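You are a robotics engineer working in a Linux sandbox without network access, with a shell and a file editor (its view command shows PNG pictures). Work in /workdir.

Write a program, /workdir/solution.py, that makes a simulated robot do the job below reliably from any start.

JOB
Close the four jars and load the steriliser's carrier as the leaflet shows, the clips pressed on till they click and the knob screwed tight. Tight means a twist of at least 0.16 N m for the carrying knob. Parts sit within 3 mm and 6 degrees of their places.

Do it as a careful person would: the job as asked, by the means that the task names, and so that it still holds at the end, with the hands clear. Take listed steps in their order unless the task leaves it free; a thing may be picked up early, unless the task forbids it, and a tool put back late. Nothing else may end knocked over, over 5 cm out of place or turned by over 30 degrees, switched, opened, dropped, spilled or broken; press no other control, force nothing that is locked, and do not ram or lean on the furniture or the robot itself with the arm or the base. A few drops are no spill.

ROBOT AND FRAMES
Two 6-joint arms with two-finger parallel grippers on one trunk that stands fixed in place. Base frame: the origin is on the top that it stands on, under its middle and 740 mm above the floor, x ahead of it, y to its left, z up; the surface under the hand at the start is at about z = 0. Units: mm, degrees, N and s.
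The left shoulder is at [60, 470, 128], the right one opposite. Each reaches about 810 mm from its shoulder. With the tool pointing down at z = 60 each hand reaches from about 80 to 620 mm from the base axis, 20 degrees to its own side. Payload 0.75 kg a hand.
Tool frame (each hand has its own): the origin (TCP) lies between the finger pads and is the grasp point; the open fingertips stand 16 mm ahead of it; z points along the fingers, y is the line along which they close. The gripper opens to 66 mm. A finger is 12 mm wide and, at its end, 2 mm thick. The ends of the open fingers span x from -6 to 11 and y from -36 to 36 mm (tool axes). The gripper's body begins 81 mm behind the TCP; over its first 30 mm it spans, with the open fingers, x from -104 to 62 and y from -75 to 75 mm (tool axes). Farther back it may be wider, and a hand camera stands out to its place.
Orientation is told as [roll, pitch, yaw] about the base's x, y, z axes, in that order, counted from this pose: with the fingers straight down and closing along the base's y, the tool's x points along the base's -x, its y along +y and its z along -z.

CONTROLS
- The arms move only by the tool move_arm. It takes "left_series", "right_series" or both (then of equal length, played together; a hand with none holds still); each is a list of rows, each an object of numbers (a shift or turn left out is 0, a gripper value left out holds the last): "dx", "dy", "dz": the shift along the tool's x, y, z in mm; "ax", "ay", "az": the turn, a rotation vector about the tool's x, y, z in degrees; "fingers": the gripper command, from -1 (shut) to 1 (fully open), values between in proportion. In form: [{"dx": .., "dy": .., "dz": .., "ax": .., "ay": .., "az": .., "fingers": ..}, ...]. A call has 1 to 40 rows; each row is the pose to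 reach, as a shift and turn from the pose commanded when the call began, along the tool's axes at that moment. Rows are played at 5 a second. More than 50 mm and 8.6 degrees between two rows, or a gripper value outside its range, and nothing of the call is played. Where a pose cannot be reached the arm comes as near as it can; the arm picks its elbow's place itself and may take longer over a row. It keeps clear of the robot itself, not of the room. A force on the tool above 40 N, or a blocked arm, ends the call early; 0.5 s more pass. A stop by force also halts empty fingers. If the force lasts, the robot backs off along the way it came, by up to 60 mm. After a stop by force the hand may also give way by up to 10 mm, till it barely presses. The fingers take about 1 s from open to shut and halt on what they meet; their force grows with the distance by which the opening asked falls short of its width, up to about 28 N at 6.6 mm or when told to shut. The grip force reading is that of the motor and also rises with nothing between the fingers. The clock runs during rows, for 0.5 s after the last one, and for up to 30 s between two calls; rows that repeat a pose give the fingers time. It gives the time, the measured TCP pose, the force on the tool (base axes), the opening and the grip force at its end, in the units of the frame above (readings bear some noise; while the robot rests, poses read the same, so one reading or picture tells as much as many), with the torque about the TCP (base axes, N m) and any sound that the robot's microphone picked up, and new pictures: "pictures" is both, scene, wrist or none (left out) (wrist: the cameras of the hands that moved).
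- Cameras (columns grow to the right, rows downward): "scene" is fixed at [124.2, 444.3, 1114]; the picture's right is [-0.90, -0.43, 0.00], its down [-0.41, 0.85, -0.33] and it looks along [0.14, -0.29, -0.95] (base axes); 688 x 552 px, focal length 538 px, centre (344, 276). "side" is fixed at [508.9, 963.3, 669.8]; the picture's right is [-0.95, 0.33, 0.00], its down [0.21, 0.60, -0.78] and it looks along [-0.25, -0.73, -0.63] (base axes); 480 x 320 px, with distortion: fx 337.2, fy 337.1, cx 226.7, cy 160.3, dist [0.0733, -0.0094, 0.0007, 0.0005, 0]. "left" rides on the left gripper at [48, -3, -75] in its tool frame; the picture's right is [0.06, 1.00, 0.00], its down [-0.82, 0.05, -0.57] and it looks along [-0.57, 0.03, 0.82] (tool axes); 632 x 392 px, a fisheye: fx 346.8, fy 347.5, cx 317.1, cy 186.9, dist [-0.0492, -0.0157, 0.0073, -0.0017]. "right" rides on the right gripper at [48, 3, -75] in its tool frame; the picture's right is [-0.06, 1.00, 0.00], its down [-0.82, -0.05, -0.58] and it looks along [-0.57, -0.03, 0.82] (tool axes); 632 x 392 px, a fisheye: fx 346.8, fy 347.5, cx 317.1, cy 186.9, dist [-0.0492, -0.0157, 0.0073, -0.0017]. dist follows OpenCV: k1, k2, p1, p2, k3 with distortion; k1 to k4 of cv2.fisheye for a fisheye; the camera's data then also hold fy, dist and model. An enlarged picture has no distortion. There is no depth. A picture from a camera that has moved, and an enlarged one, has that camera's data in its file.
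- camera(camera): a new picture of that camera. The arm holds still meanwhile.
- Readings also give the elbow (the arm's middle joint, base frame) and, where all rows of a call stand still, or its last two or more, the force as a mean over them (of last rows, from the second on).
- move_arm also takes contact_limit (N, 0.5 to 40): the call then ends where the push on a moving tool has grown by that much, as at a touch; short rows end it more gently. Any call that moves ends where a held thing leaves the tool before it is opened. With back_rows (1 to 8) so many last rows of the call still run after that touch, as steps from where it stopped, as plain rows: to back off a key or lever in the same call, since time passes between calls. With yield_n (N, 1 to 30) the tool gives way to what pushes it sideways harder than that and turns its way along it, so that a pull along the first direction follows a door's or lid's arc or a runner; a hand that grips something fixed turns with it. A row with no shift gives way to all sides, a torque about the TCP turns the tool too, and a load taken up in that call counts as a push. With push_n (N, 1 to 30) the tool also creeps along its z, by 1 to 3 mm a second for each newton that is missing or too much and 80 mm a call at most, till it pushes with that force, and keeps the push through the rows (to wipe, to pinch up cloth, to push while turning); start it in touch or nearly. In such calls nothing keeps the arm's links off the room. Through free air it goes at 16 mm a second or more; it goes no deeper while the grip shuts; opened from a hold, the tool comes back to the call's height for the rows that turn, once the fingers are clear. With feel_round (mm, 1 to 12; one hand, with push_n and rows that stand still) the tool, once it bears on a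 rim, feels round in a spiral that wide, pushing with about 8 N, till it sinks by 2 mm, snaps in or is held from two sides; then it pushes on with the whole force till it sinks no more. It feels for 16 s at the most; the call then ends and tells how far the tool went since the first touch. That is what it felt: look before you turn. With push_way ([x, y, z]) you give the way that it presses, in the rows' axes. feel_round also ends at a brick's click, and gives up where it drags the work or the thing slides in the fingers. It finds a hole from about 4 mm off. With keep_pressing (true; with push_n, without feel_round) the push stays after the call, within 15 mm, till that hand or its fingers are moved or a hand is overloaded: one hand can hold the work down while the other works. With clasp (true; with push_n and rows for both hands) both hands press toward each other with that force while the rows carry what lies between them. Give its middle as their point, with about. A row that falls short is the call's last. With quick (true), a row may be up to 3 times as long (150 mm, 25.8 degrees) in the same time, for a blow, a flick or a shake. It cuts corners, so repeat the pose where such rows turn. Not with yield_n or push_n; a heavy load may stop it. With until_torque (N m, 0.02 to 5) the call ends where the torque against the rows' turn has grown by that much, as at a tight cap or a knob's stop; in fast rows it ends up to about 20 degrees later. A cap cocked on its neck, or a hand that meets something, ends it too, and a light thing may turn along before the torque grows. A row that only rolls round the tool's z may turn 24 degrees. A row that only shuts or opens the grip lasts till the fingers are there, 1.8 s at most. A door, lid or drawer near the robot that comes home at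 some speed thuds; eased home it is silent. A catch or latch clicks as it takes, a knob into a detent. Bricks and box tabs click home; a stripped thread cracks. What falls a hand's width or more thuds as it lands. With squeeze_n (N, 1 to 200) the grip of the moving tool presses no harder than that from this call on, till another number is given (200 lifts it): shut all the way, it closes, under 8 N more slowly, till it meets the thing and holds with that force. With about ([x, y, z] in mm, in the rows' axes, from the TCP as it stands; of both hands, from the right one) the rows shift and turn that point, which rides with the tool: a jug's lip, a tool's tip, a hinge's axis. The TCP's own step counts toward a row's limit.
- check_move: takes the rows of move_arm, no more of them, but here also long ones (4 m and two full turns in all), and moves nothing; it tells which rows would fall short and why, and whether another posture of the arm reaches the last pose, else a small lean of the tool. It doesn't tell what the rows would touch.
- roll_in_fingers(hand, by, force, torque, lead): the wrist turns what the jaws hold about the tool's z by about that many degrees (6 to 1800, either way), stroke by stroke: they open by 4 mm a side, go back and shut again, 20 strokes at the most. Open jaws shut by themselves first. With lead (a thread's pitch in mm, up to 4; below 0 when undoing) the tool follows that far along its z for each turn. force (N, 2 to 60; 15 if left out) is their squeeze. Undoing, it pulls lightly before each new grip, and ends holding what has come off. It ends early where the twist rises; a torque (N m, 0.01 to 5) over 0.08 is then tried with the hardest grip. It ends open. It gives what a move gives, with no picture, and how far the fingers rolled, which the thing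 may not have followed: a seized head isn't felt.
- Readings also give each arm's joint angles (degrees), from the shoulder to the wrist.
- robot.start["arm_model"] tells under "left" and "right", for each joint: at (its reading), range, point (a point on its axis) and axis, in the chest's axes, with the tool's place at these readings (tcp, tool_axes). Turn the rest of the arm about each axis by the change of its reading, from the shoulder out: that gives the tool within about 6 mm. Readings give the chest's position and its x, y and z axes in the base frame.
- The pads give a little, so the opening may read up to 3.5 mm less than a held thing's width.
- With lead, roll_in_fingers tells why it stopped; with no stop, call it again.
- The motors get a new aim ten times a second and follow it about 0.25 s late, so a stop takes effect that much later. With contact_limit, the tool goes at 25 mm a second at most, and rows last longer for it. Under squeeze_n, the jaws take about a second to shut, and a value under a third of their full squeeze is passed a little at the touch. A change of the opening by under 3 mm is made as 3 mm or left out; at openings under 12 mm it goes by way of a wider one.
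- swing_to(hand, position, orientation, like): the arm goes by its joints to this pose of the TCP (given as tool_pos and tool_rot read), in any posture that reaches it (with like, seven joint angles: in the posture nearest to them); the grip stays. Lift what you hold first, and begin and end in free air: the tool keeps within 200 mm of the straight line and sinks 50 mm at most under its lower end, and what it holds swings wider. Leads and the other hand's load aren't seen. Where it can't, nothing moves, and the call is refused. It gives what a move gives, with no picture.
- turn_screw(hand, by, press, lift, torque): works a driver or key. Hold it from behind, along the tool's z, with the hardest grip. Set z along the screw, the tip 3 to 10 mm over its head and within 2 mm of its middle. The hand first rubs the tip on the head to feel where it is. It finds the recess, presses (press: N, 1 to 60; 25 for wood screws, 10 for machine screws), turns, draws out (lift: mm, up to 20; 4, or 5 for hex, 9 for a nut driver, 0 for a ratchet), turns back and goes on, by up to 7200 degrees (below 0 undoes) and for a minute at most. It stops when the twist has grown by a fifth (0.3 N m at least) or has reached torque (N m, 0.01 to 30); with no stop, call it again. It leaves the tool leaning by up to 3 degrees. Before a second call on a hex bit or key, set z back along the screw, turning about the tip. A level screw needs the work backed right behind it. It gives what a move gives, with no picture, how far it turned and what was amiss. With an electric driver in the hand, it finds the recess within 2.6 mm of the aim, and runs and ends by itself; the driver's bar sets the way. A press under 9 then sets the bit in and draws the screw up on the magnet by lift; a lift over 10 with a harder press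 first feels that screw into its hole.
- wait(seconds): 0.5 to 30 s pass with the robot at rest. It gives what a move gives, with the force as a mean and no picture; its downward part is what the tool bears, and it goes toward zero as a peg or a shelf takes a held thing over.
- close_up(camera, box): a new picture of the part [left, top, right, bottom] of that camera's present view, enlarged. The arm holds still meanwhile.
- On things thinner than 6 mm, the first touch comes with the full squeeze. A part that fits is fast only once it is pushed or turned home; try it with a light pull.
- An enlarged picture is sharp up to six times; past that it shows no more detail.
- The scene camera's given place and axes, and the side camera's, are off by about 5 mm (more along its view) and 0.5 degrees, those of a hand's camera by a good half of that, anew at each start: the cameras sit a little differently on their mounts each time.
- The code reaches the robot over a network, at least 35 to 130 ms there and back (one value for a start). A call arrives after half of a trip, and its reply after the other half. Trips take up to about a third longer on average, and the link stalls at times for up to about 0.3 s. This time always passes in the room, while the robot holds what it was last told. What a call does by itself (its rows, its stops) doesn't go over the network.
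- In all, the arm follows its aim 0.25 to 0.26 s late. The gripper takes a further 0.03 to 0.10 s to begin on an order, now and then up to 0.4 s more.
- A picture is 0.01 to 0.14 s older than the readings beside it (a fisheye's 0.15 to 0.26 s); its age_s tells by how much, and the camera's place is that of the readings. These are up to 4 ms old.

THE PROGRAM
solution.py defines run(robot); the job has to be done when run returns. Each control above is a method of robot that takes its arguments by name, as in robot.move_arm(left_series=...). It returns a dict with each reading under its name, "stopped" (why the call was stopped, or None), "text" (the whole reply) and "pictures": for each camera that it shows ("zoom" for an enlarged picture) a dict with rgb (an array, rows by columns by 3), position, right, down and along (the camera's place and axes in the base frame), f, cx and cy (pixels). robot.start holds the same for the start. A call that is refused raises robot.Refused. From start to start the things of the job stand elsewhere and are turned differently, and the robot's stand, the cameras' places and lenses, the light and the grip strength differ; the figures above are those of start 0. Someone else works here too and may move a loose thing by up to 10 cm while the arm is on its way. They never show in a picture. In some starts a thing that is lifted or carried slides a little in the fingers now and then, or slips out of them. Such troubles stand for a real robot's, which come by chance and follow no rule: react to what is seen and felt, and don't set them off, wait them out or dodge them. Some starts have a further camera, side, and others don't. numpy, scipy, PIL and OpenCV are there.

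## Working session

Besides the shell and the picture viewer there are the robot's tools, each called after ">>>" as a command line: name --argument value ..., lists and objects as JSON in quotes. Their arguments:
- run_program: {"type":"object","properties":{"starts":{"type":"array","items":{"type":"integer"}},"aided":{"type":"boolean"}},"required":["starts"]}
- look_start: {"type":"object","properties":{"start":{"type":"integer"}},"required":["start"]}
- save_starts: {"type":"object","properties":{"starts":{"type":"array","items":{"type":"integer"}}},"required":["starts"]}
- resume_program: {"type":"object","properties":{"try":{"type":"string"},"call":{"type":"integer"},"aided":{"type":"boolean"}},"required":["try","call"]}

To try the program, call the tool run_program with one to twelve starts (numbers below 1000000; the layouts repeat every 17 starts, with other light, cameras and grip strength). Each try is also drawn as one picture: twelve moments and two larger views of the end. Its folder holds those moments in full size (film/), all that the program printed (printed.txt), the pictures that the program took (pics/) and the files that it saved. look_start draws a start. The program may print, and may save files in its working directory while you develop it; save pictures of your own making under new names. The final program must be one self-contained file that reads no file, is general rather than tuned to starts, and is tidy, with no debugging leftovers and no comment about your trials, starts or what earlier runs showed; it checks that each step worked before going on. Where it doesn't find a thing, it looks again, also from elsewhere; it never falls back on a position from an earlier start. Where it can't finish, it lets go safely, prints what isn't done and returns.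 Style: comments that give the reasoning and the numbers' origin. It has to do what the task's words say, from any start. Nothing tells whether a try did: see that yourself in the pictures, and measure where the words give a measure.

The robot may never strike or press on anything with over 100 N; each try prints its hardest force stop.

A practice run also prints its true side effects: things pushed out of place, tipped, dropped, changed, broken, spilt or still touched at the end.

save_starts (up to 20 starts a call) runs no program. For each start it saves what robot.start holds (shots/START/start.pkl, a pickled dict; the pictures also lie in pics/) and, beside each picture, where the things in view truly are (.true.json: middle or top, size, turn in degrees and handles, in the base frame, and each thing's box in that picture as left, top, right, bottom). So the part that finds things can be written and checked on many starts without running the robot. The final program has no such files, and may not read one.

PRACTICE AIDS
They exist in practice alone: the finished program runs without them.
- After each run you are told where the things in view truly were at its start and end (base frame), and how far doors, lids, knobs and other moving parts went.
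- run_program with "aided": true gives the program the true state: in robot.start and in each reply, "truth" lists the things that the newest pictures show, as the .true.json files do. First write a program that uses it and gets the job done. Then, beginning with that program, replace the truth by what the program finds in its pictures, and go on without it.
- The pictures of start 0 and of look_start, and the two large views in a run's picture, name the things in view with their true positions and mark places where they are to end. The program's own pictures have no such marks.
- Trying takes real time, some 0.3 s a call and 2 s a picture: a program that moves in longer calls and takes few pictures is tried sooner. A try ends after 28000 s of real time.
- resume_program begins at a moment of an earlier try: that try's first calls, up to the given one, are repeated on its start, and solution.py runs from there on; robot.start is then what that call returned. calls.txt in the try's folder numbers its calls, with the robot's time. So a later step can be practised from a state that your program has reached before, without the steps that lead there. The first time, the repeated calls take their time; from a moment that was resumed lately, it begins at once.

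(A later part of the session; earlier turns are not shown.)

View /tmp/m.png

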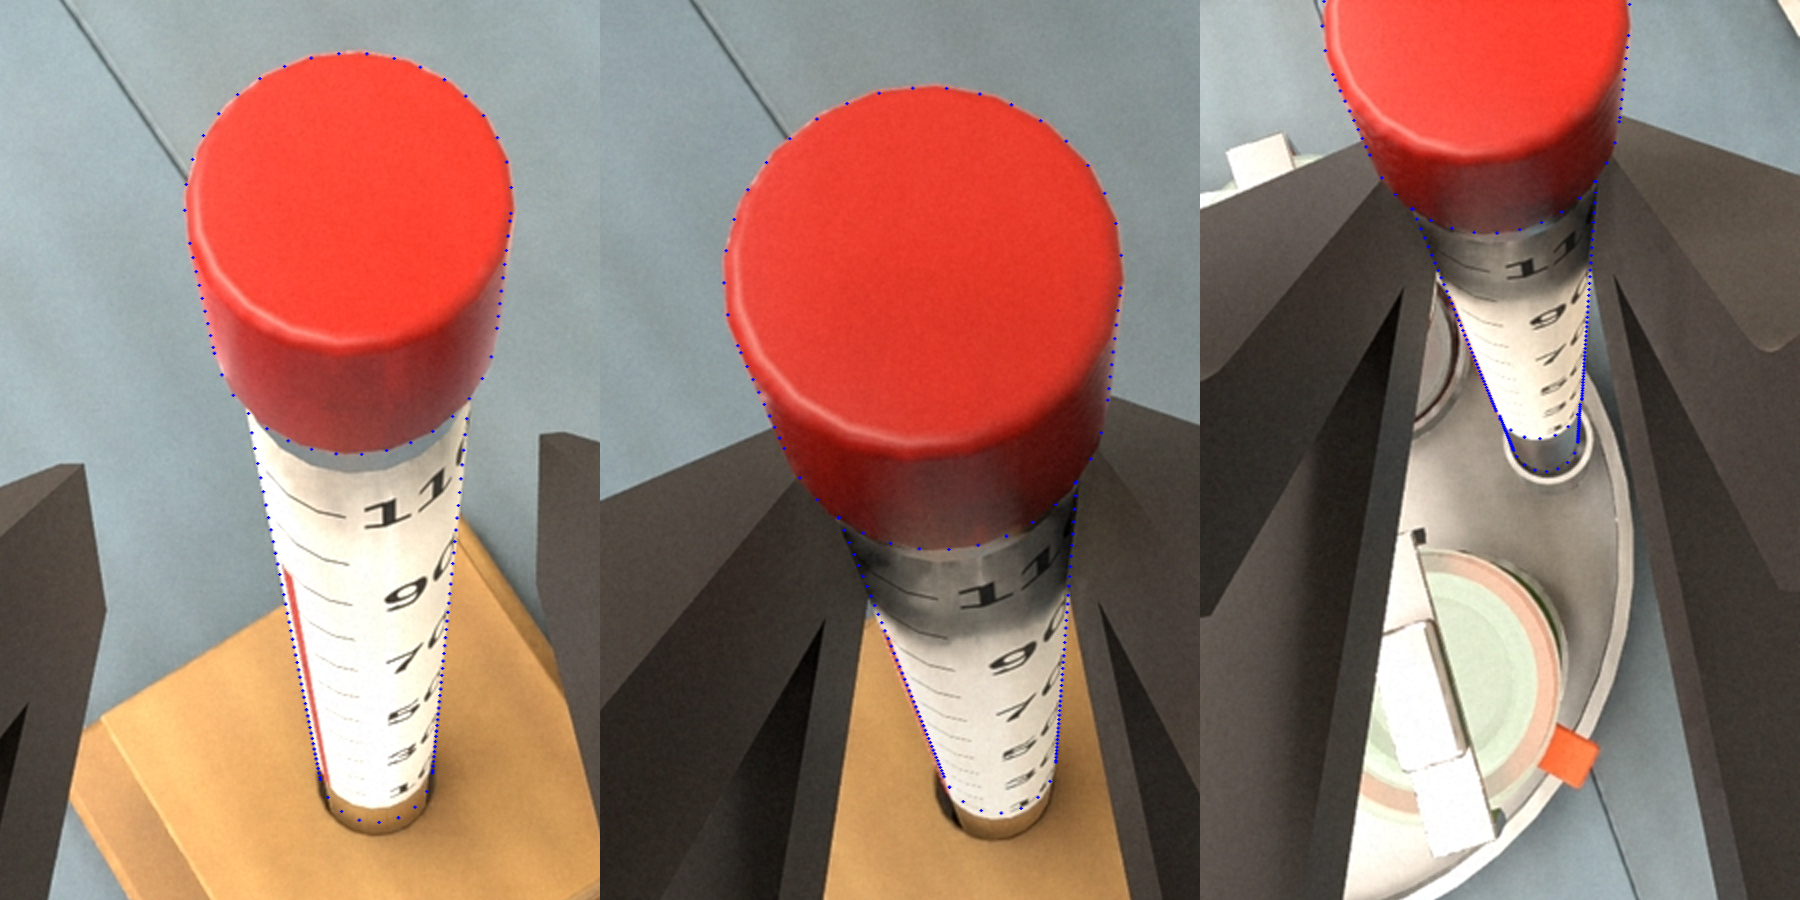

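```bash
cd /workdir; wc -l src/*; cat mk.sh; cat dev/cur.py; ls runs | tail -20
```

```text
   113 src/a_geometry.py
   103 src/b_camera.py
   325 src/c_arm.py
   140 src/d_room.py
   221 src/e_edges.py
    98 src/f_shapes.py
   179 src/g_find.py
   285 src/h_bench.py
   218 src/i_plan.py
   265 src/j_hands.py
   398 src/k_job.py
  2345 total
#!/bin/bash
cd /workdir; cat src/[a-z]_*.py dev/cur.py "$@" dev/rec.py > solution.py; python3 -c "import ast;ast.parse(open('solution.py').read())"
RESUME=[('030_start24',843)]
015_start19
016_start0
016_start19
017_start19
018_start19
019_start19
020_start19
021_start19
022_start19
023_start19
024_start19
025_start19
026_start19
027_start19
028_start19
029_start19
030_start19
030_start24
030_start34
031_start24
```

```bash
cd /workdir; cat src/a_geometry.py src/b_camera.py src/c_arm.py
```

```text
"""Close four preserving jars and load the steriliser's carrier.

Units are mm, degrees and N. A pose is a 4 x 4 matrix; most helpers also take stacks of poses.
The world frame is the robot's base frame, with z = 0 on the table.
"""
import copy
import functools
import itertools

import cv2
import numpy as np
from scipy import ndimage, optimize
from scipy.spatial.transform import Rotation


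class Trouble(Exception):
    """A step did not go as planned; the caller looks again and retries."""


class Lost(Trouble):
    """A thing is not where it was thought to be."""

    def __init__(self, thing):
        super().__init__(f"the {thing.kind.name} is not where it was")
        self.thing = thing


# ---------------------------------------------------------------------------------------------
# Geometry
# ---------------------------------------------------------------------------------------------

def turn(axis, angle):
    """The pose that turns about the axis 'x', 'y' or 'z'."""
    angle = np.radians(angle)
    i, j = {"x": (1, 2), "y": (2, 0), "z": (0, 1)}[axis]
    pose = np.tile(np.eye(4), np.shape(angle) + (1, 1))
    pose[..., i, i] = pose[..., j, j] = np.cos(angle)
    pose[..., j, i] = np.sin(angle)
    pose[..., i, j] = -np.sin(angle)
    return pose


def shift(x=0.0, y=0.0, z=0.0):
    offset = np.stack(np.broadcast_arrays(x, y, z), -1)
    pose = np.tile(np.eye(4), offset.shape[:-1] + (1, 1))
    pose[..., :3, 3] = offset
    return pose


def to_pose(six):
    """The pose of a shift and a rotation vector, six numbers in all."""
    six = np.asarray(six, float)
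    pose = shift(six[..., 0], six[..., 1], six[..., 2])
    turns = Rotation.from_rotvec(np.radians(six[..., 3:]).reshape(-1, 3)).as_matrix()
    pose[..., :3, :3] = turns.reshape(six.shape[:-1] + (3, 3))
    return pose


def to_six(pose):
    turns = Rotation.from_matrix(pose[..., :3, :3].reshape(-1, 3, 3)).as_rotvec(degrees=True)
    return np.concatenate([pose[..., :3, 3], turns.reshape(pose.shape[:-2] + (3,))], -1)


def inverse(pose):
    return np.linalg.inv(pose)


def apply(pose, points):
    """Points (n x 3) carried by a pose, or by each pose of a stack."""
    return np.asarray(points, float) @ np.swapaxes(pose[..., :3, :3], -1, -2) + pose[..., None, :3, 3]


def nudge(pose, six):
    """The pose shifted along, and turned in place about, the axes of its parent frame."""
    step = to_pose(six)
    moved = step @ pose
    moved[..., :3, 3] = pose[..., :3, 3] + step[..., :3, 3]
    return moved


def gap(pose, start):
    """The six numbers with which nudge() takes start to pose."""
    step = pose @ inverse(start)
    step[..., :3, 3] = pose[..., :3, 3] - start[..., :3, 3]
    return to_six(step)


def length(vectors):
    return np.linalg.norm(vectors, axis=-1)


def unit(vectors):
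    return vectors / (length(vectors)[..., None] + 1e-12)


def wrap(angle, period=360.0):
    return (angle + period / 2) % period - period / 2


def bearing(vector):
    return np.degrees(np.arctan2(vector[..., 1], vector[..., 0]))


def lean(pose):
    """The angle between a pose's z axis and the vertical."""
    return np.degrees(np.arccos(np.clip(pose[..., 2, 2], -1, 1)))


def grid(*axes):
    """All combinations of the given values, one in each row."""
    return np.stack(np.meshgrid(*axes, indexing="ij"), -1).reshape(-1, len(axes)).astype(float)


# ---------------------------------------------------------------------------------------------
# Cameras
# ---------------------------------------------------------------------------------------------

class View:
    """One picture with its lens and its pose (x right, y down, z along the view)."""

    def __init__(self, picture):
        self.rgb = np.ascontiguousarray(picture["rgb"])
        self.pose = shift(*picture["position"])
        axes = np.transpose([picture["right"], picture["down"], picture["along"]])
        self.pose[:3, :3] = Rotation.from_matrix(axes).as_matrix()
        self.focal = np.array([picture["f"], picture.get("fy", picture["f"])], float)
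        self.centre = np.array([picture["cx"], picture["cy"]], float)
        self.fisheye = picture["dist"] if picture.get("model") == "fisheye" else None
        self.hidden = np.zeros(self.rgb.shape[:2], bool)    # pixels that show the robot itself
        self.layers = {}

    def layer(self, name, make):
        """An image worked out from the picture, made only once."""
        if name not in self.layers:
            self.layers[name] = make()
        return self.layers[name]

    @property
    def colours(self):
        return self.layer("colours", lambda: self.rgb.astype(np.float32))

    @property
    def eye(self):
        return self.pose[:3, 3]

    @property
    def size(self):
        return np.array(self.rgb.shape[1::-1])

    def at(self, pose):
        """The same picture, taken to have been shot from another pose."""
        other = copy.copy(self)
        other.pose, other.layers = pose, dict(self.layers)
        return other

    def scale(self, pose):
        """Pixels per mm at this place."""
        return self.focal[0] / length(pose[:3, 3] - self.eye)

    def bend(self, angle):
        """The fisheye's radius, in focal lengths, for a ray at this angle (radians)."""
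        return angle * np.polyval([*self.fisheye[::-1], 1.0], angle * angle)

    def pixels(self, points):
        local = (np.asarray(points, float) - self.eye) @ self.pose[:3, :3]
        if self.fisheye is None:
            flat = local[..., :2] / np.maximum(local[..., 2:], 1e-3)
        else:
            # The lens polynomial holds only a little beyond the picture's corners (1.15 rad).
            angle = np.arctan2(length(local[..., :2]), local[..., 2])
            radius = np.where(angle < 1.3, self.bend(angle), angle)
            flat = unit(local[..., :2]) * radius[..., None]
        return flat * self.focal + self.centre

    def rays(self, pixels):
        flat = (np.asarray(pixels, float) - self.centre) / self.focal
        if self.fisheye is not None:
            radius = angle = length(flat)[..., None] + 1e-9
            for _ in range(8):
                angle = angle * radius / self.bend(angle)
            flat = unit(flat) * np.tan(angle)
        return unit(np.concatenate([flat, np.ones_like(flat[..., :1])], -1)) @ self.pose[:3, :3].T

    def on_level(self, pixels, height):
        """Where the rays of these pixels meet the level plane at this height."""
        rays = self.rays(pixels)
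        return self.eye + rays * (height - self.eye[2]) / np.minimum(rays[..., 2:], -1e-3)

    def shows(self, pixels, border=3):
        """Which pixels lie in the picture and not on the robot."""
        inside = np.all((pixels >= border) & (pixels < self.size - 1 - border), -1)
        return inside & ~self.sample(self.hidden, pixels)

    def sample(self, image, pixels):
        cells = np.clip(np.rint(pixels), 0, self.size - 1).astype(int)
        return image[cells[..., 1], cells[..., 0]]

    def hide(self, points, margin):
        """Mark the convex hull of these points, widened by margin pixels, as robot."""
        hull = cv2.convexHull(np.clip(self.pixels(points), -2e4, 2e4).astype(np.int32))
        mask = self.hidden.astype(np.uint8)
        cv2.fillConvexPoly(mask, hull, 1)
        cv2.polylines(mask, [hull], True, 1, max(1, int(2 * margin)))
        self.hidden = mask > 0

    def box_round(self, points, margin, aspect):
        """A close-up box of this width-to-height ratio that holds the points, as far as it can."""
        pixels = np.clip(self.pixels(points), 0, self.size)
        low, high = pixels.min(0) - margin, pixels.max(0) + margin
        # Enlarging more than six times shows no more detail.
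        width = max(high[0] - low[0], (high[1] - low[1]) * aspect, self.size[0] / 6)
        span = np.minimum([width, width / aspect], self.size)
        low = np.clip((low + high - span) / 2, 0, self.size - span)
        return [int(v) for v in (*low, *(low + span))]


# ---------------------------------------------------------------------------------------------
# Arms
# ---------------------------------------------------------------------------------------------

# Link lengths and joint ranges as robot.start["arm_model"] gives them. Joints are counted here so
# that both arms share one chain; MIRROR turns them into the left arm's readings.
SHOULDERS = {"left": shift(60, 470, 128), "right": shift(60, -470, 128)}
MIRROR = {"left": np.array([-1, 1, 1, -1, 1, -1]), "right": np.ones(6)}
ELBOW_OFFSET, UPPER_ARM, FOREARM, HAND_LENGTH = 59.55, 300.0, 300.0, 200.0
FINGERS_DOWN = turn("y", 180)       # the tool pose that reads as roll = pitch = yaw = 0
FULL_OPENING = 66.0

# The joints are kept some degrees inside their ranges, which leaves room for the lead of the aim.
# The elbow is also kept from stretching out and the wrist from straightening, where a small move
# of the tool takes a large one of the joints.
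JOINT_LOW = np.array([-165, -95, 26, -160, 14, -166])
JOINT_HIGH = np.array([165, 64, 168, 160, 120, 166])

STIFFNESS = np.array([1.5, 4.6, 4.2, 1.5, 3.0, 1.5])    # N m per degree, from pressing on the table

# Rough link masses (kg). They only give the shape of the gravity load; its effect is learnt.
UPPER_ARM_MASS, FOREARM_MASS, HAND_MASS = 0.8, 0.95, 1.1


def chain(joints):
    """The poses of the upper arm, forearm and tool, seen from the shoulder."""
    q = np.moveaxis(np.asarray(joints, float), -1, 0)
    upper = turn("z", q[0]) @ turn("y", q[1])
    fore = upper @ shift(ELBOW_OFFSET, 0, UPPER_ARM) @ turn("y", q[2] - 90)
    wrist = fore @ shift(FOREARM) @ turn("x", q[3]) @ turn("y", q[4]) @ turn("x", q[5])
    return upper, fore, wrist @ shift(HAND_LENGTH) @ turn("y", 90)


def solve_chain(tool):
    """The joints, elbow up and wrist bent down, for tool poses seen from the shoulder.

    Out of reach the elbow comes out straight, which JOINT_LOW rules out.
    """
    wrist = tool[..., :3, 3] - HAND_LENGTH * tool[..., :3, 2]
    upper = np.hypot(ELBOW_OFFSET, UPPER_ARM)
    crank = np.arctan2(ELBOW_OFFSET, UPPER_ARM)
    bend = np.arccos(np.clip((length(wrist) ** 2 - upper ** 2 - FOREARM ** 2) / (2 * upper * FOREARM), -1, 1))
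    rise = (np.arctan2(length(wrist[..., :2]), wrist[..., 2])
            - np.arctan2(FOREARM * np.sin(bend), upper + FOREARM * np.cos(bend)))
    waist, shoulder, elbow = bearing(wrist), np.degrees(rise - crank), np.degrees(bend + crank)
    rest = turn("y", 90 - shoulder - elbow) @ turn("z", -waist) @ tool @ turn("y", -90)
    hand = np.degrees([np.arctan2(rest[..., 1, 0], -rest[..., 2, 0]),
                       np.arccos(np.clip(rest[..., 0, 0], -1, 1)),
                       np.arctan2(rest[..., 0, 1], rest[..., 0, 2])])
    return np.stack([waist, shoulder, elbow, *hand], -1)


def gravity_load(joints):
    """The torque (N m) that the arm's own weight puts on each joint."""
    upper, fore, tool = chain(joints)
    elbow, wrist = fore[..., :3, 3], tool[..., :3, 3] - HAND_LENGTH * tool[..., :3, 2]
    hand = wrist + 0.42 * HAND_LENGTH * tool[..., :3, 2]
    forearm = 0.4 * elbow + 0.6 * wrist
    on_wrist = HAND_MASS * (hand - wrist)
    on_elbow = HAND_MASS * (hand - elbow) + FOREARM_MASS * (forearm - elbow)
    on_shoulder = HAND_MASS * hand + FOREARM_MASS * forearm + UPPER_ARM_MASS * 0.7 * elbow
    pitch_axis = (fore @ turn("x", np.asarray(joints)[..., 3]))[..., :3, 1]
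    levers = [(on_shoulder, upper[..., :3, 1]), (on_elbow, upper[..., :3, 1]),
              (on_wrist, fore[..., :3, 0]), (on_wrist, pitch_axis)]
    loads = [np.sum(np.cross(lever, [0, 0, -9.81e-3]) * axis, -1) for lever, axis in levers]
    return np.stack([0 * loads[0], *loads, 0 * loads[0]], -1)


def jacobian(joints):
    """The tool's shift and turn (rows) for one degree of each joint (columns)."""
    return gap(chain(joints + 0.01 * np.eye(6))[2], chain(joints)[2]).T / 0.01


def resample(path, pace, gentle=False):
    """A path of joints in even steps of the tool, with short ones at its ends if gentle."""
    tools = chain(path)[2]
    steps = gap(tools[1:], tools[:-1])
    # A row may be 50 mm or 8.6 degrees long, so a degree counts for 5.8 mm.
    way = np.cumsum([0, *np.maximum(length(steps[:, :3]), 5.8 * length(steps[:, 3:])) + 1e-6])
    ends = [0.2, 0.55] if gentle and way[-1] > 3 * pace else []
    marks = np.cumsum([0, *ends, *np.ones(int(way[-1] / pace - 2 * sum(ends)) + 1), *ends[::-1]])
    return np.transpose([np.interp(marks / marks[-1], way / way[-1], joint) for joint in path.T])


class Lead:
    """How far each joint's aim must lie beyond the place where the joint is to come to rest.

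    A soft joint hangs under its load and stops short by its friction, which grows with the load
    and depends on the side that it comes from. A Kalman filter learns these three parts, and a
    fourth that holds only nearby, from every free move.
    """

    # Rows that are repeated scatter by this much at the tool (mm and degrees).
    SCATTER = np.array([0.8, 0.8, 1.4, 0.2, 0.2, 0.15])

    def __init__(self):
        # First guesses, from stepping each joint to and fro.
        self.weights = grid([0], [0.15] * 6, [0], [0])
        self.weights[1:3] = [-0.1, 0.3, 0.04, 0], [-0.09, 0.15, 0.04, 0]
        self.weights[3:5, 0] = -0.45, -0.25
        self.doubt = np.diag(np.tile([0.08, 0.12, 0.04, 0.1], 6) ** 2)

    @staticmethod
    def terms(joints, sides):
        load = gravity_load(joints)
        return np.stack([load, sides, sides * np.abs(load), np.ones_like(load)], -1)

    def expect(self, joints, sides):
        return np.sum(self.terms(joints, sides) * self.weights, -1)

    def learn(self, joints, sides, lead, travel, scatter=1.0):
        drift = min(0.01 + 0.003 * travel, 0.08)
        self.doubt += np.diag(np.tile([0, drift / 5, 0, drift], 6) ** 2)
        moved = sides != 0
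        terms = (np.eye(6)[:, :, None] * self.terms(joints, sides)).reshape(6, 24)[moved]
        scatter = (np.linalg.pinv(jacobian(joints)) * self.SCATTER * scatter)[moved]
        noise = scatter @ scatter.T + 0.03 ** 2 * np.eye(len(scatter))
        gain = self.doubt @ terms.T @ np.linalg.inv(terms @ self.doubt @ terms.T + noise)
        self.weights += (gain @ (lead[moved] - terms @ self.weights.ravel())).reshape(6, 4)
        self.doubt -= gain @ terms @ self.doubt


class Arm:
    """One arm with its hand camera. Joints are always those that the motors read."""

    # The readings' error, found by calibration: an offset and a flex under load (degrees per N m)
    # for each joint, then shift and turn of the shoulder and of the camera on the hand.
    OFFSET, FLEX, BASE, MOUNT = slice(0, 6), slice(6, 12), slice(12, 18), slice(18, 24)
    # What this make of arm has in common, and how far one arm may differ from that.
    USUAL = np.array([0, -0.1, 0.25, 0, 0, 0, 0, 0, -0.06, -0.08, -0.02, 0, *[0] * 12])
    SPREAD = np.array([1, 0.6, 0.6, 3, 3, 3, 0.01, 0.03, 0.07, 0.07, 0.07, 0.01,
                       10, 10, 2, 0.3, 0.3, 0.3, 3, 3, 3, 0.35, 0.35, 0.35])

    def __init__(self, robot, side):
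        self.robot, self.side = robot, side
        self.lens = View(robot.start["pictures"][side])
        self.mount = inverse(self.read_pose(robot.start)) @ self.lens.pose
        self.errors = self.USUAL.copy()
        self.lead = Lead()
        self.aim = None         # the commanded joints; None while they are not known
        self.goal = None        # the joints at which it was last to settle
        self.sides = None       # and the sense in which each of them came there
        self.take(robot.start)

    # ----- where the arm is

    def read_pose(self, reply):
        pose = shift(*reply[self.side + "_tool_pos"])
        pose[:3, :3] = Rotation.from_euler("xyz", reply[self.side + "_tool_rot"], degrees=True).as_matrix()
        return pose @ FINGERS_DOWN

    def read_joints(self, pose):
        return solve_chain(inverse(SHOULDERS[self.side]) @ pose)

    def take(self, reply):
        self.reply = reply
        self.joints = self.read_joints(self.read_pose(reply))
        self.opening = reply[self.side + "_grip_width"]

    def links(self, joints, errors=None):
        """The true poses of the upper arm, forearm and tool for these joint readings."""
        errors = self.errors if errors is None else errors
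        true = joints + errors[..., self.OFFSET] + errors[..., self.FLEX] * gravity_load(joints)
        base = SHOULDERS[self.side] @ to_pose(errors[..., self.BASE])
        return [base @ link for link in chain(true)]

    def tool(self, joints=None):
        return self.links(self.joints if joints is None else joints)[2]

    def camera(self, joints, errors=None):
        errors = self.errors if errors is None else errors
        return self.links(joints, errors)[2] @ nudge(self.mount, errors[..., self.MOUNT])

    def solve(self, tool):
        """The joint readings at which the tool truly has this pose."""
        base = SHOULDERS[self.side] @ to_pose(self.errors[self.BASE])
        joints = solve_chain(inverse(base) @ tool) - self.errors[self.OFFSET]
        return joints - self.errors[self.FLEX] * gravity_load(joints)

    @staticmethod
    def allows(joints):
        return np.all((joints >= JOINT_LOW) & (joints <= JOINT_HIGH), -1)

    def without_fingers(self, view, opening):
        levels = [16, -20, -58]
        spans = np.transpose([*finger_outline(opening, levels), levels])
        corners = np.vstack([grid(span[:2], span[2:4], span[4:]) for span in spans])
        view = view.at(self.camera(self.joints))
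        for side in (1, -1):
            view.hide(apply(self.tool(), corners * [1, side, 1]), 0.02 * view.focal[0])
        return view

    def picture(self, points=None, margin=25):
        """An enlarged picture of these points, or else the whole view, with the fingers masked."""
        if points is None:
            shot = self.robot.camera(camera=self.side)["pictures"][self.side]
        else:
            box = self.lens.at(self.camera(self.joints)).box_round(points, margin, 1.0)
            shot = self.robot.close_up(camera=self.side, box=box)["pictures"]["zoom"]
        return self.without_fingers(View(shot), self.opening)

    # ----- moving

    def swing(self, aim):
        """Set the joints' aims outright. Rows meet their pose only to about 1 mm; this repeats to 0.3."""
        pose = SHOULDERS[self.side] @ chain(aim)[2]
        angles = Rotation.from_matrix((pose @ FINGERS_DOWN)[:3, :3]).as_euler("xyz", degrees=True)
        like = np.insert(aim * MIRROR[self.side], 2, 0.0)
        try:
            self.take(self.robot.swing_to(hand=self.side, position=pose[:3, 3].tolist(),
                                          orientation=angles.tolist(), like=like.tolist()))
        except self.robot.Refused:
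            if self.aim is None:
                raise Trouble(f"the {self.side} arm cannot take up its aim") from None
            self.send(resample(np.array([self.aim, aim]), 6)[1:])
        self.aim = None if self.reply["stopped"] else aim
        return self.reply["stopped"]

    def anchor(self):
        """Make the commanded pose known: rows are relative to it, and a stop changes it."""
        aim = self.joints + self.lead.expect(self.joints, np.zeros(6))
        self.swing(aim)
        self.aim = aim

    def send(self, aims, fingers=None, **options):
        """Play one row for each aim. Tells why the robot stopped early, if it did."""
        tools = chain(np.vstack([self.aim, aims]))[2]
        rows = [dict(zip(("dx", "dy", "dz", "ax", "ay", "az"), row.tolist()))
                for row in to_six(inverse(tools[0]) @ tools[1:])]
        if fingers is not None:
            rows = [dict(row, fingers=fingers) for row in rows]
        try:
            self.take(self.robot.move_arm(**{self.side + "_series": rows}, **options))
        except self.robot.Refused as refusal:
            raise Trouble(f"a move of the {self.side} arm was refused: {refusal}") from None
        self.aim = None if self.reply["stopped"] else aims[-1]
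        return self.reply["stopped"]

    def follow(self, path, pace=40.0, learn=True, **options):
        """Run along a path of joints, at about pace mm a row, with each joint's lead added."""
        if self.aim is None:
            self.anchor()
        path = resample(np.vstack([self.joints, path]), pace, gentle=True)
        sides = np.zeros_like(path)
        for i in range(1, len(path)):
            # A joint that has next to no way left is not worth turning back.
            needed = np.abs(path[i - 1:] - path[i - 1]).max(0) > 0.05
            sides[i] = np.where(needed, np.sign(path[i] - path[i - 1]), sides[i - 1])
        aims = np.vstack([self.aim, (path + self.lead.expect(path, sides))[1:]])
        # Where a joint turns back its lead jumps, which can make a row too long.
        aims = np.vstack([resample(aims[i:i + 2], 47)[1:] for i in range(len(aims) - 1)] + [aims[-1]])
        # Calls are short enough for their turn to stay under half a circle.
        for part in np.array_split(aims, (len(aims) - 1) // 22 + 1):
            if self.send(part, **options):
                return self.reply["stopped"]
        if learn:
            # Only a joint that has come a fair way from one side shows its friction.
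            sides = sides[-1] * (np.abs(path[-4:] - path[-1]).max(0) > 0.25)
            self.lead.learn(self.joints, sides, self.aim - self.joints, np.abs(path[-1] - path[0]).sum())
        return None

    def go(self, path, pace=40.0):
        """Follow a path through free air."""
        stopped = self.follow(path, pace)
        if stopped:
            raise Trouble(f"the {self.side} arm was stopped: {stopped}")

    def line(self, tool):
        """The joints along the straight line from the tool's present pose to this one."""
        start = self.tool()
        return self.solve(nudge(start, np.linspace(0, 1, 9)[1:, None] * gap(tool, start)))

    def settle(self, tool, point, away, within, tries=6):
        """Bring a point that rides with the tool to its place, coming from the direction away.

        Tiny corrections are lost in the joints' friction, so each try backs every joint off by
        about half a degree and comes in afresh, with the lead learnt from the try before.
        """
        self.goal = self.solve(tool)
        back = self.solve(nudge(tool, [*(7 * away), 0, 0, 0])) - self.goal
        back[[0, 3]] = 0.4, -0.6    # waist and forearm roll, in the senses that cancel at the tool
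        back = np.copysign(np.maximum(np.abs(back), 0.4), back)
        for done in range(tries):
            for joints in (self.goal + back, self.goal):
                way = joints - self.joints
                self.sides = np.sign(way)
                self.swing(joints + self.lead.expect(joints, self.sides))
                self.check_free(self.tool(joints), point, 9)
                self.lead.learn(self.joints, self.sides * (np.abs(way) > 0.2), self.aim - self.joints,
                                np.abs(way).sum(), 0.4)
            log('  settle',self.miss(tool, point))  # DEV
            if length(self.miss(tool, point) / within) < 1 + 0.12 * done:
                break

    def check_free(self, tool, point, lag):
        if self.reply["stopped"] or length(self.miss(tool, point)) > lag:
            raise Trouble(f"the {self.side} hand has met something")

    def advance(self, tool, catch_up=False):
        """Go on from where the arm has settled. In free air it may also catch up what it lags."""
        start, self.goal = self.joints if catch_up else self.goal, self.solve(tool)
        before = self.lead.expect(start, self.sides)
        self.sides = np.where(np.abs(self.goal - start) > 0.15, np.sign(self.goal - start), self.sides)
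        return self.swing(self.aim + self.goal - start + self.lead.expect(self.goal, self.sides) - before)

    def bear_down(self, force):
        """Add this much (N) to the downward push. Only aiming lower would push outward as well."""
        torques = -force * jacobian(self.joints)[2] * np.degrees(1e-3)
        return self.swing(self.aim + torques / STIFFNESS)

    def roll(self, by, pace, **options):
        """Turn the last joint alone, by pace degrees a row."""
        angles = np.linspace(0, by, int(abs(by) / pace) + 2)[1:]
        return self.send(self.aim + angles[:, None] * np.eye(6)[5], **options)

    def miss(self, tool, point):
        """How far a point that rides with the tool is from where this pose would have it."""
        return (apply(self.tool(), [point]) - apply(tool, [point]))[0]

    def set_fingers(self, opening, squeeze=200):
        if self.aim is None:
            self.anchor()
        self.send(np.tile(self.aim, (3, 1)), float(2 * opening / FULL_OPENING - 1), squeeze_n=squeeze)
```

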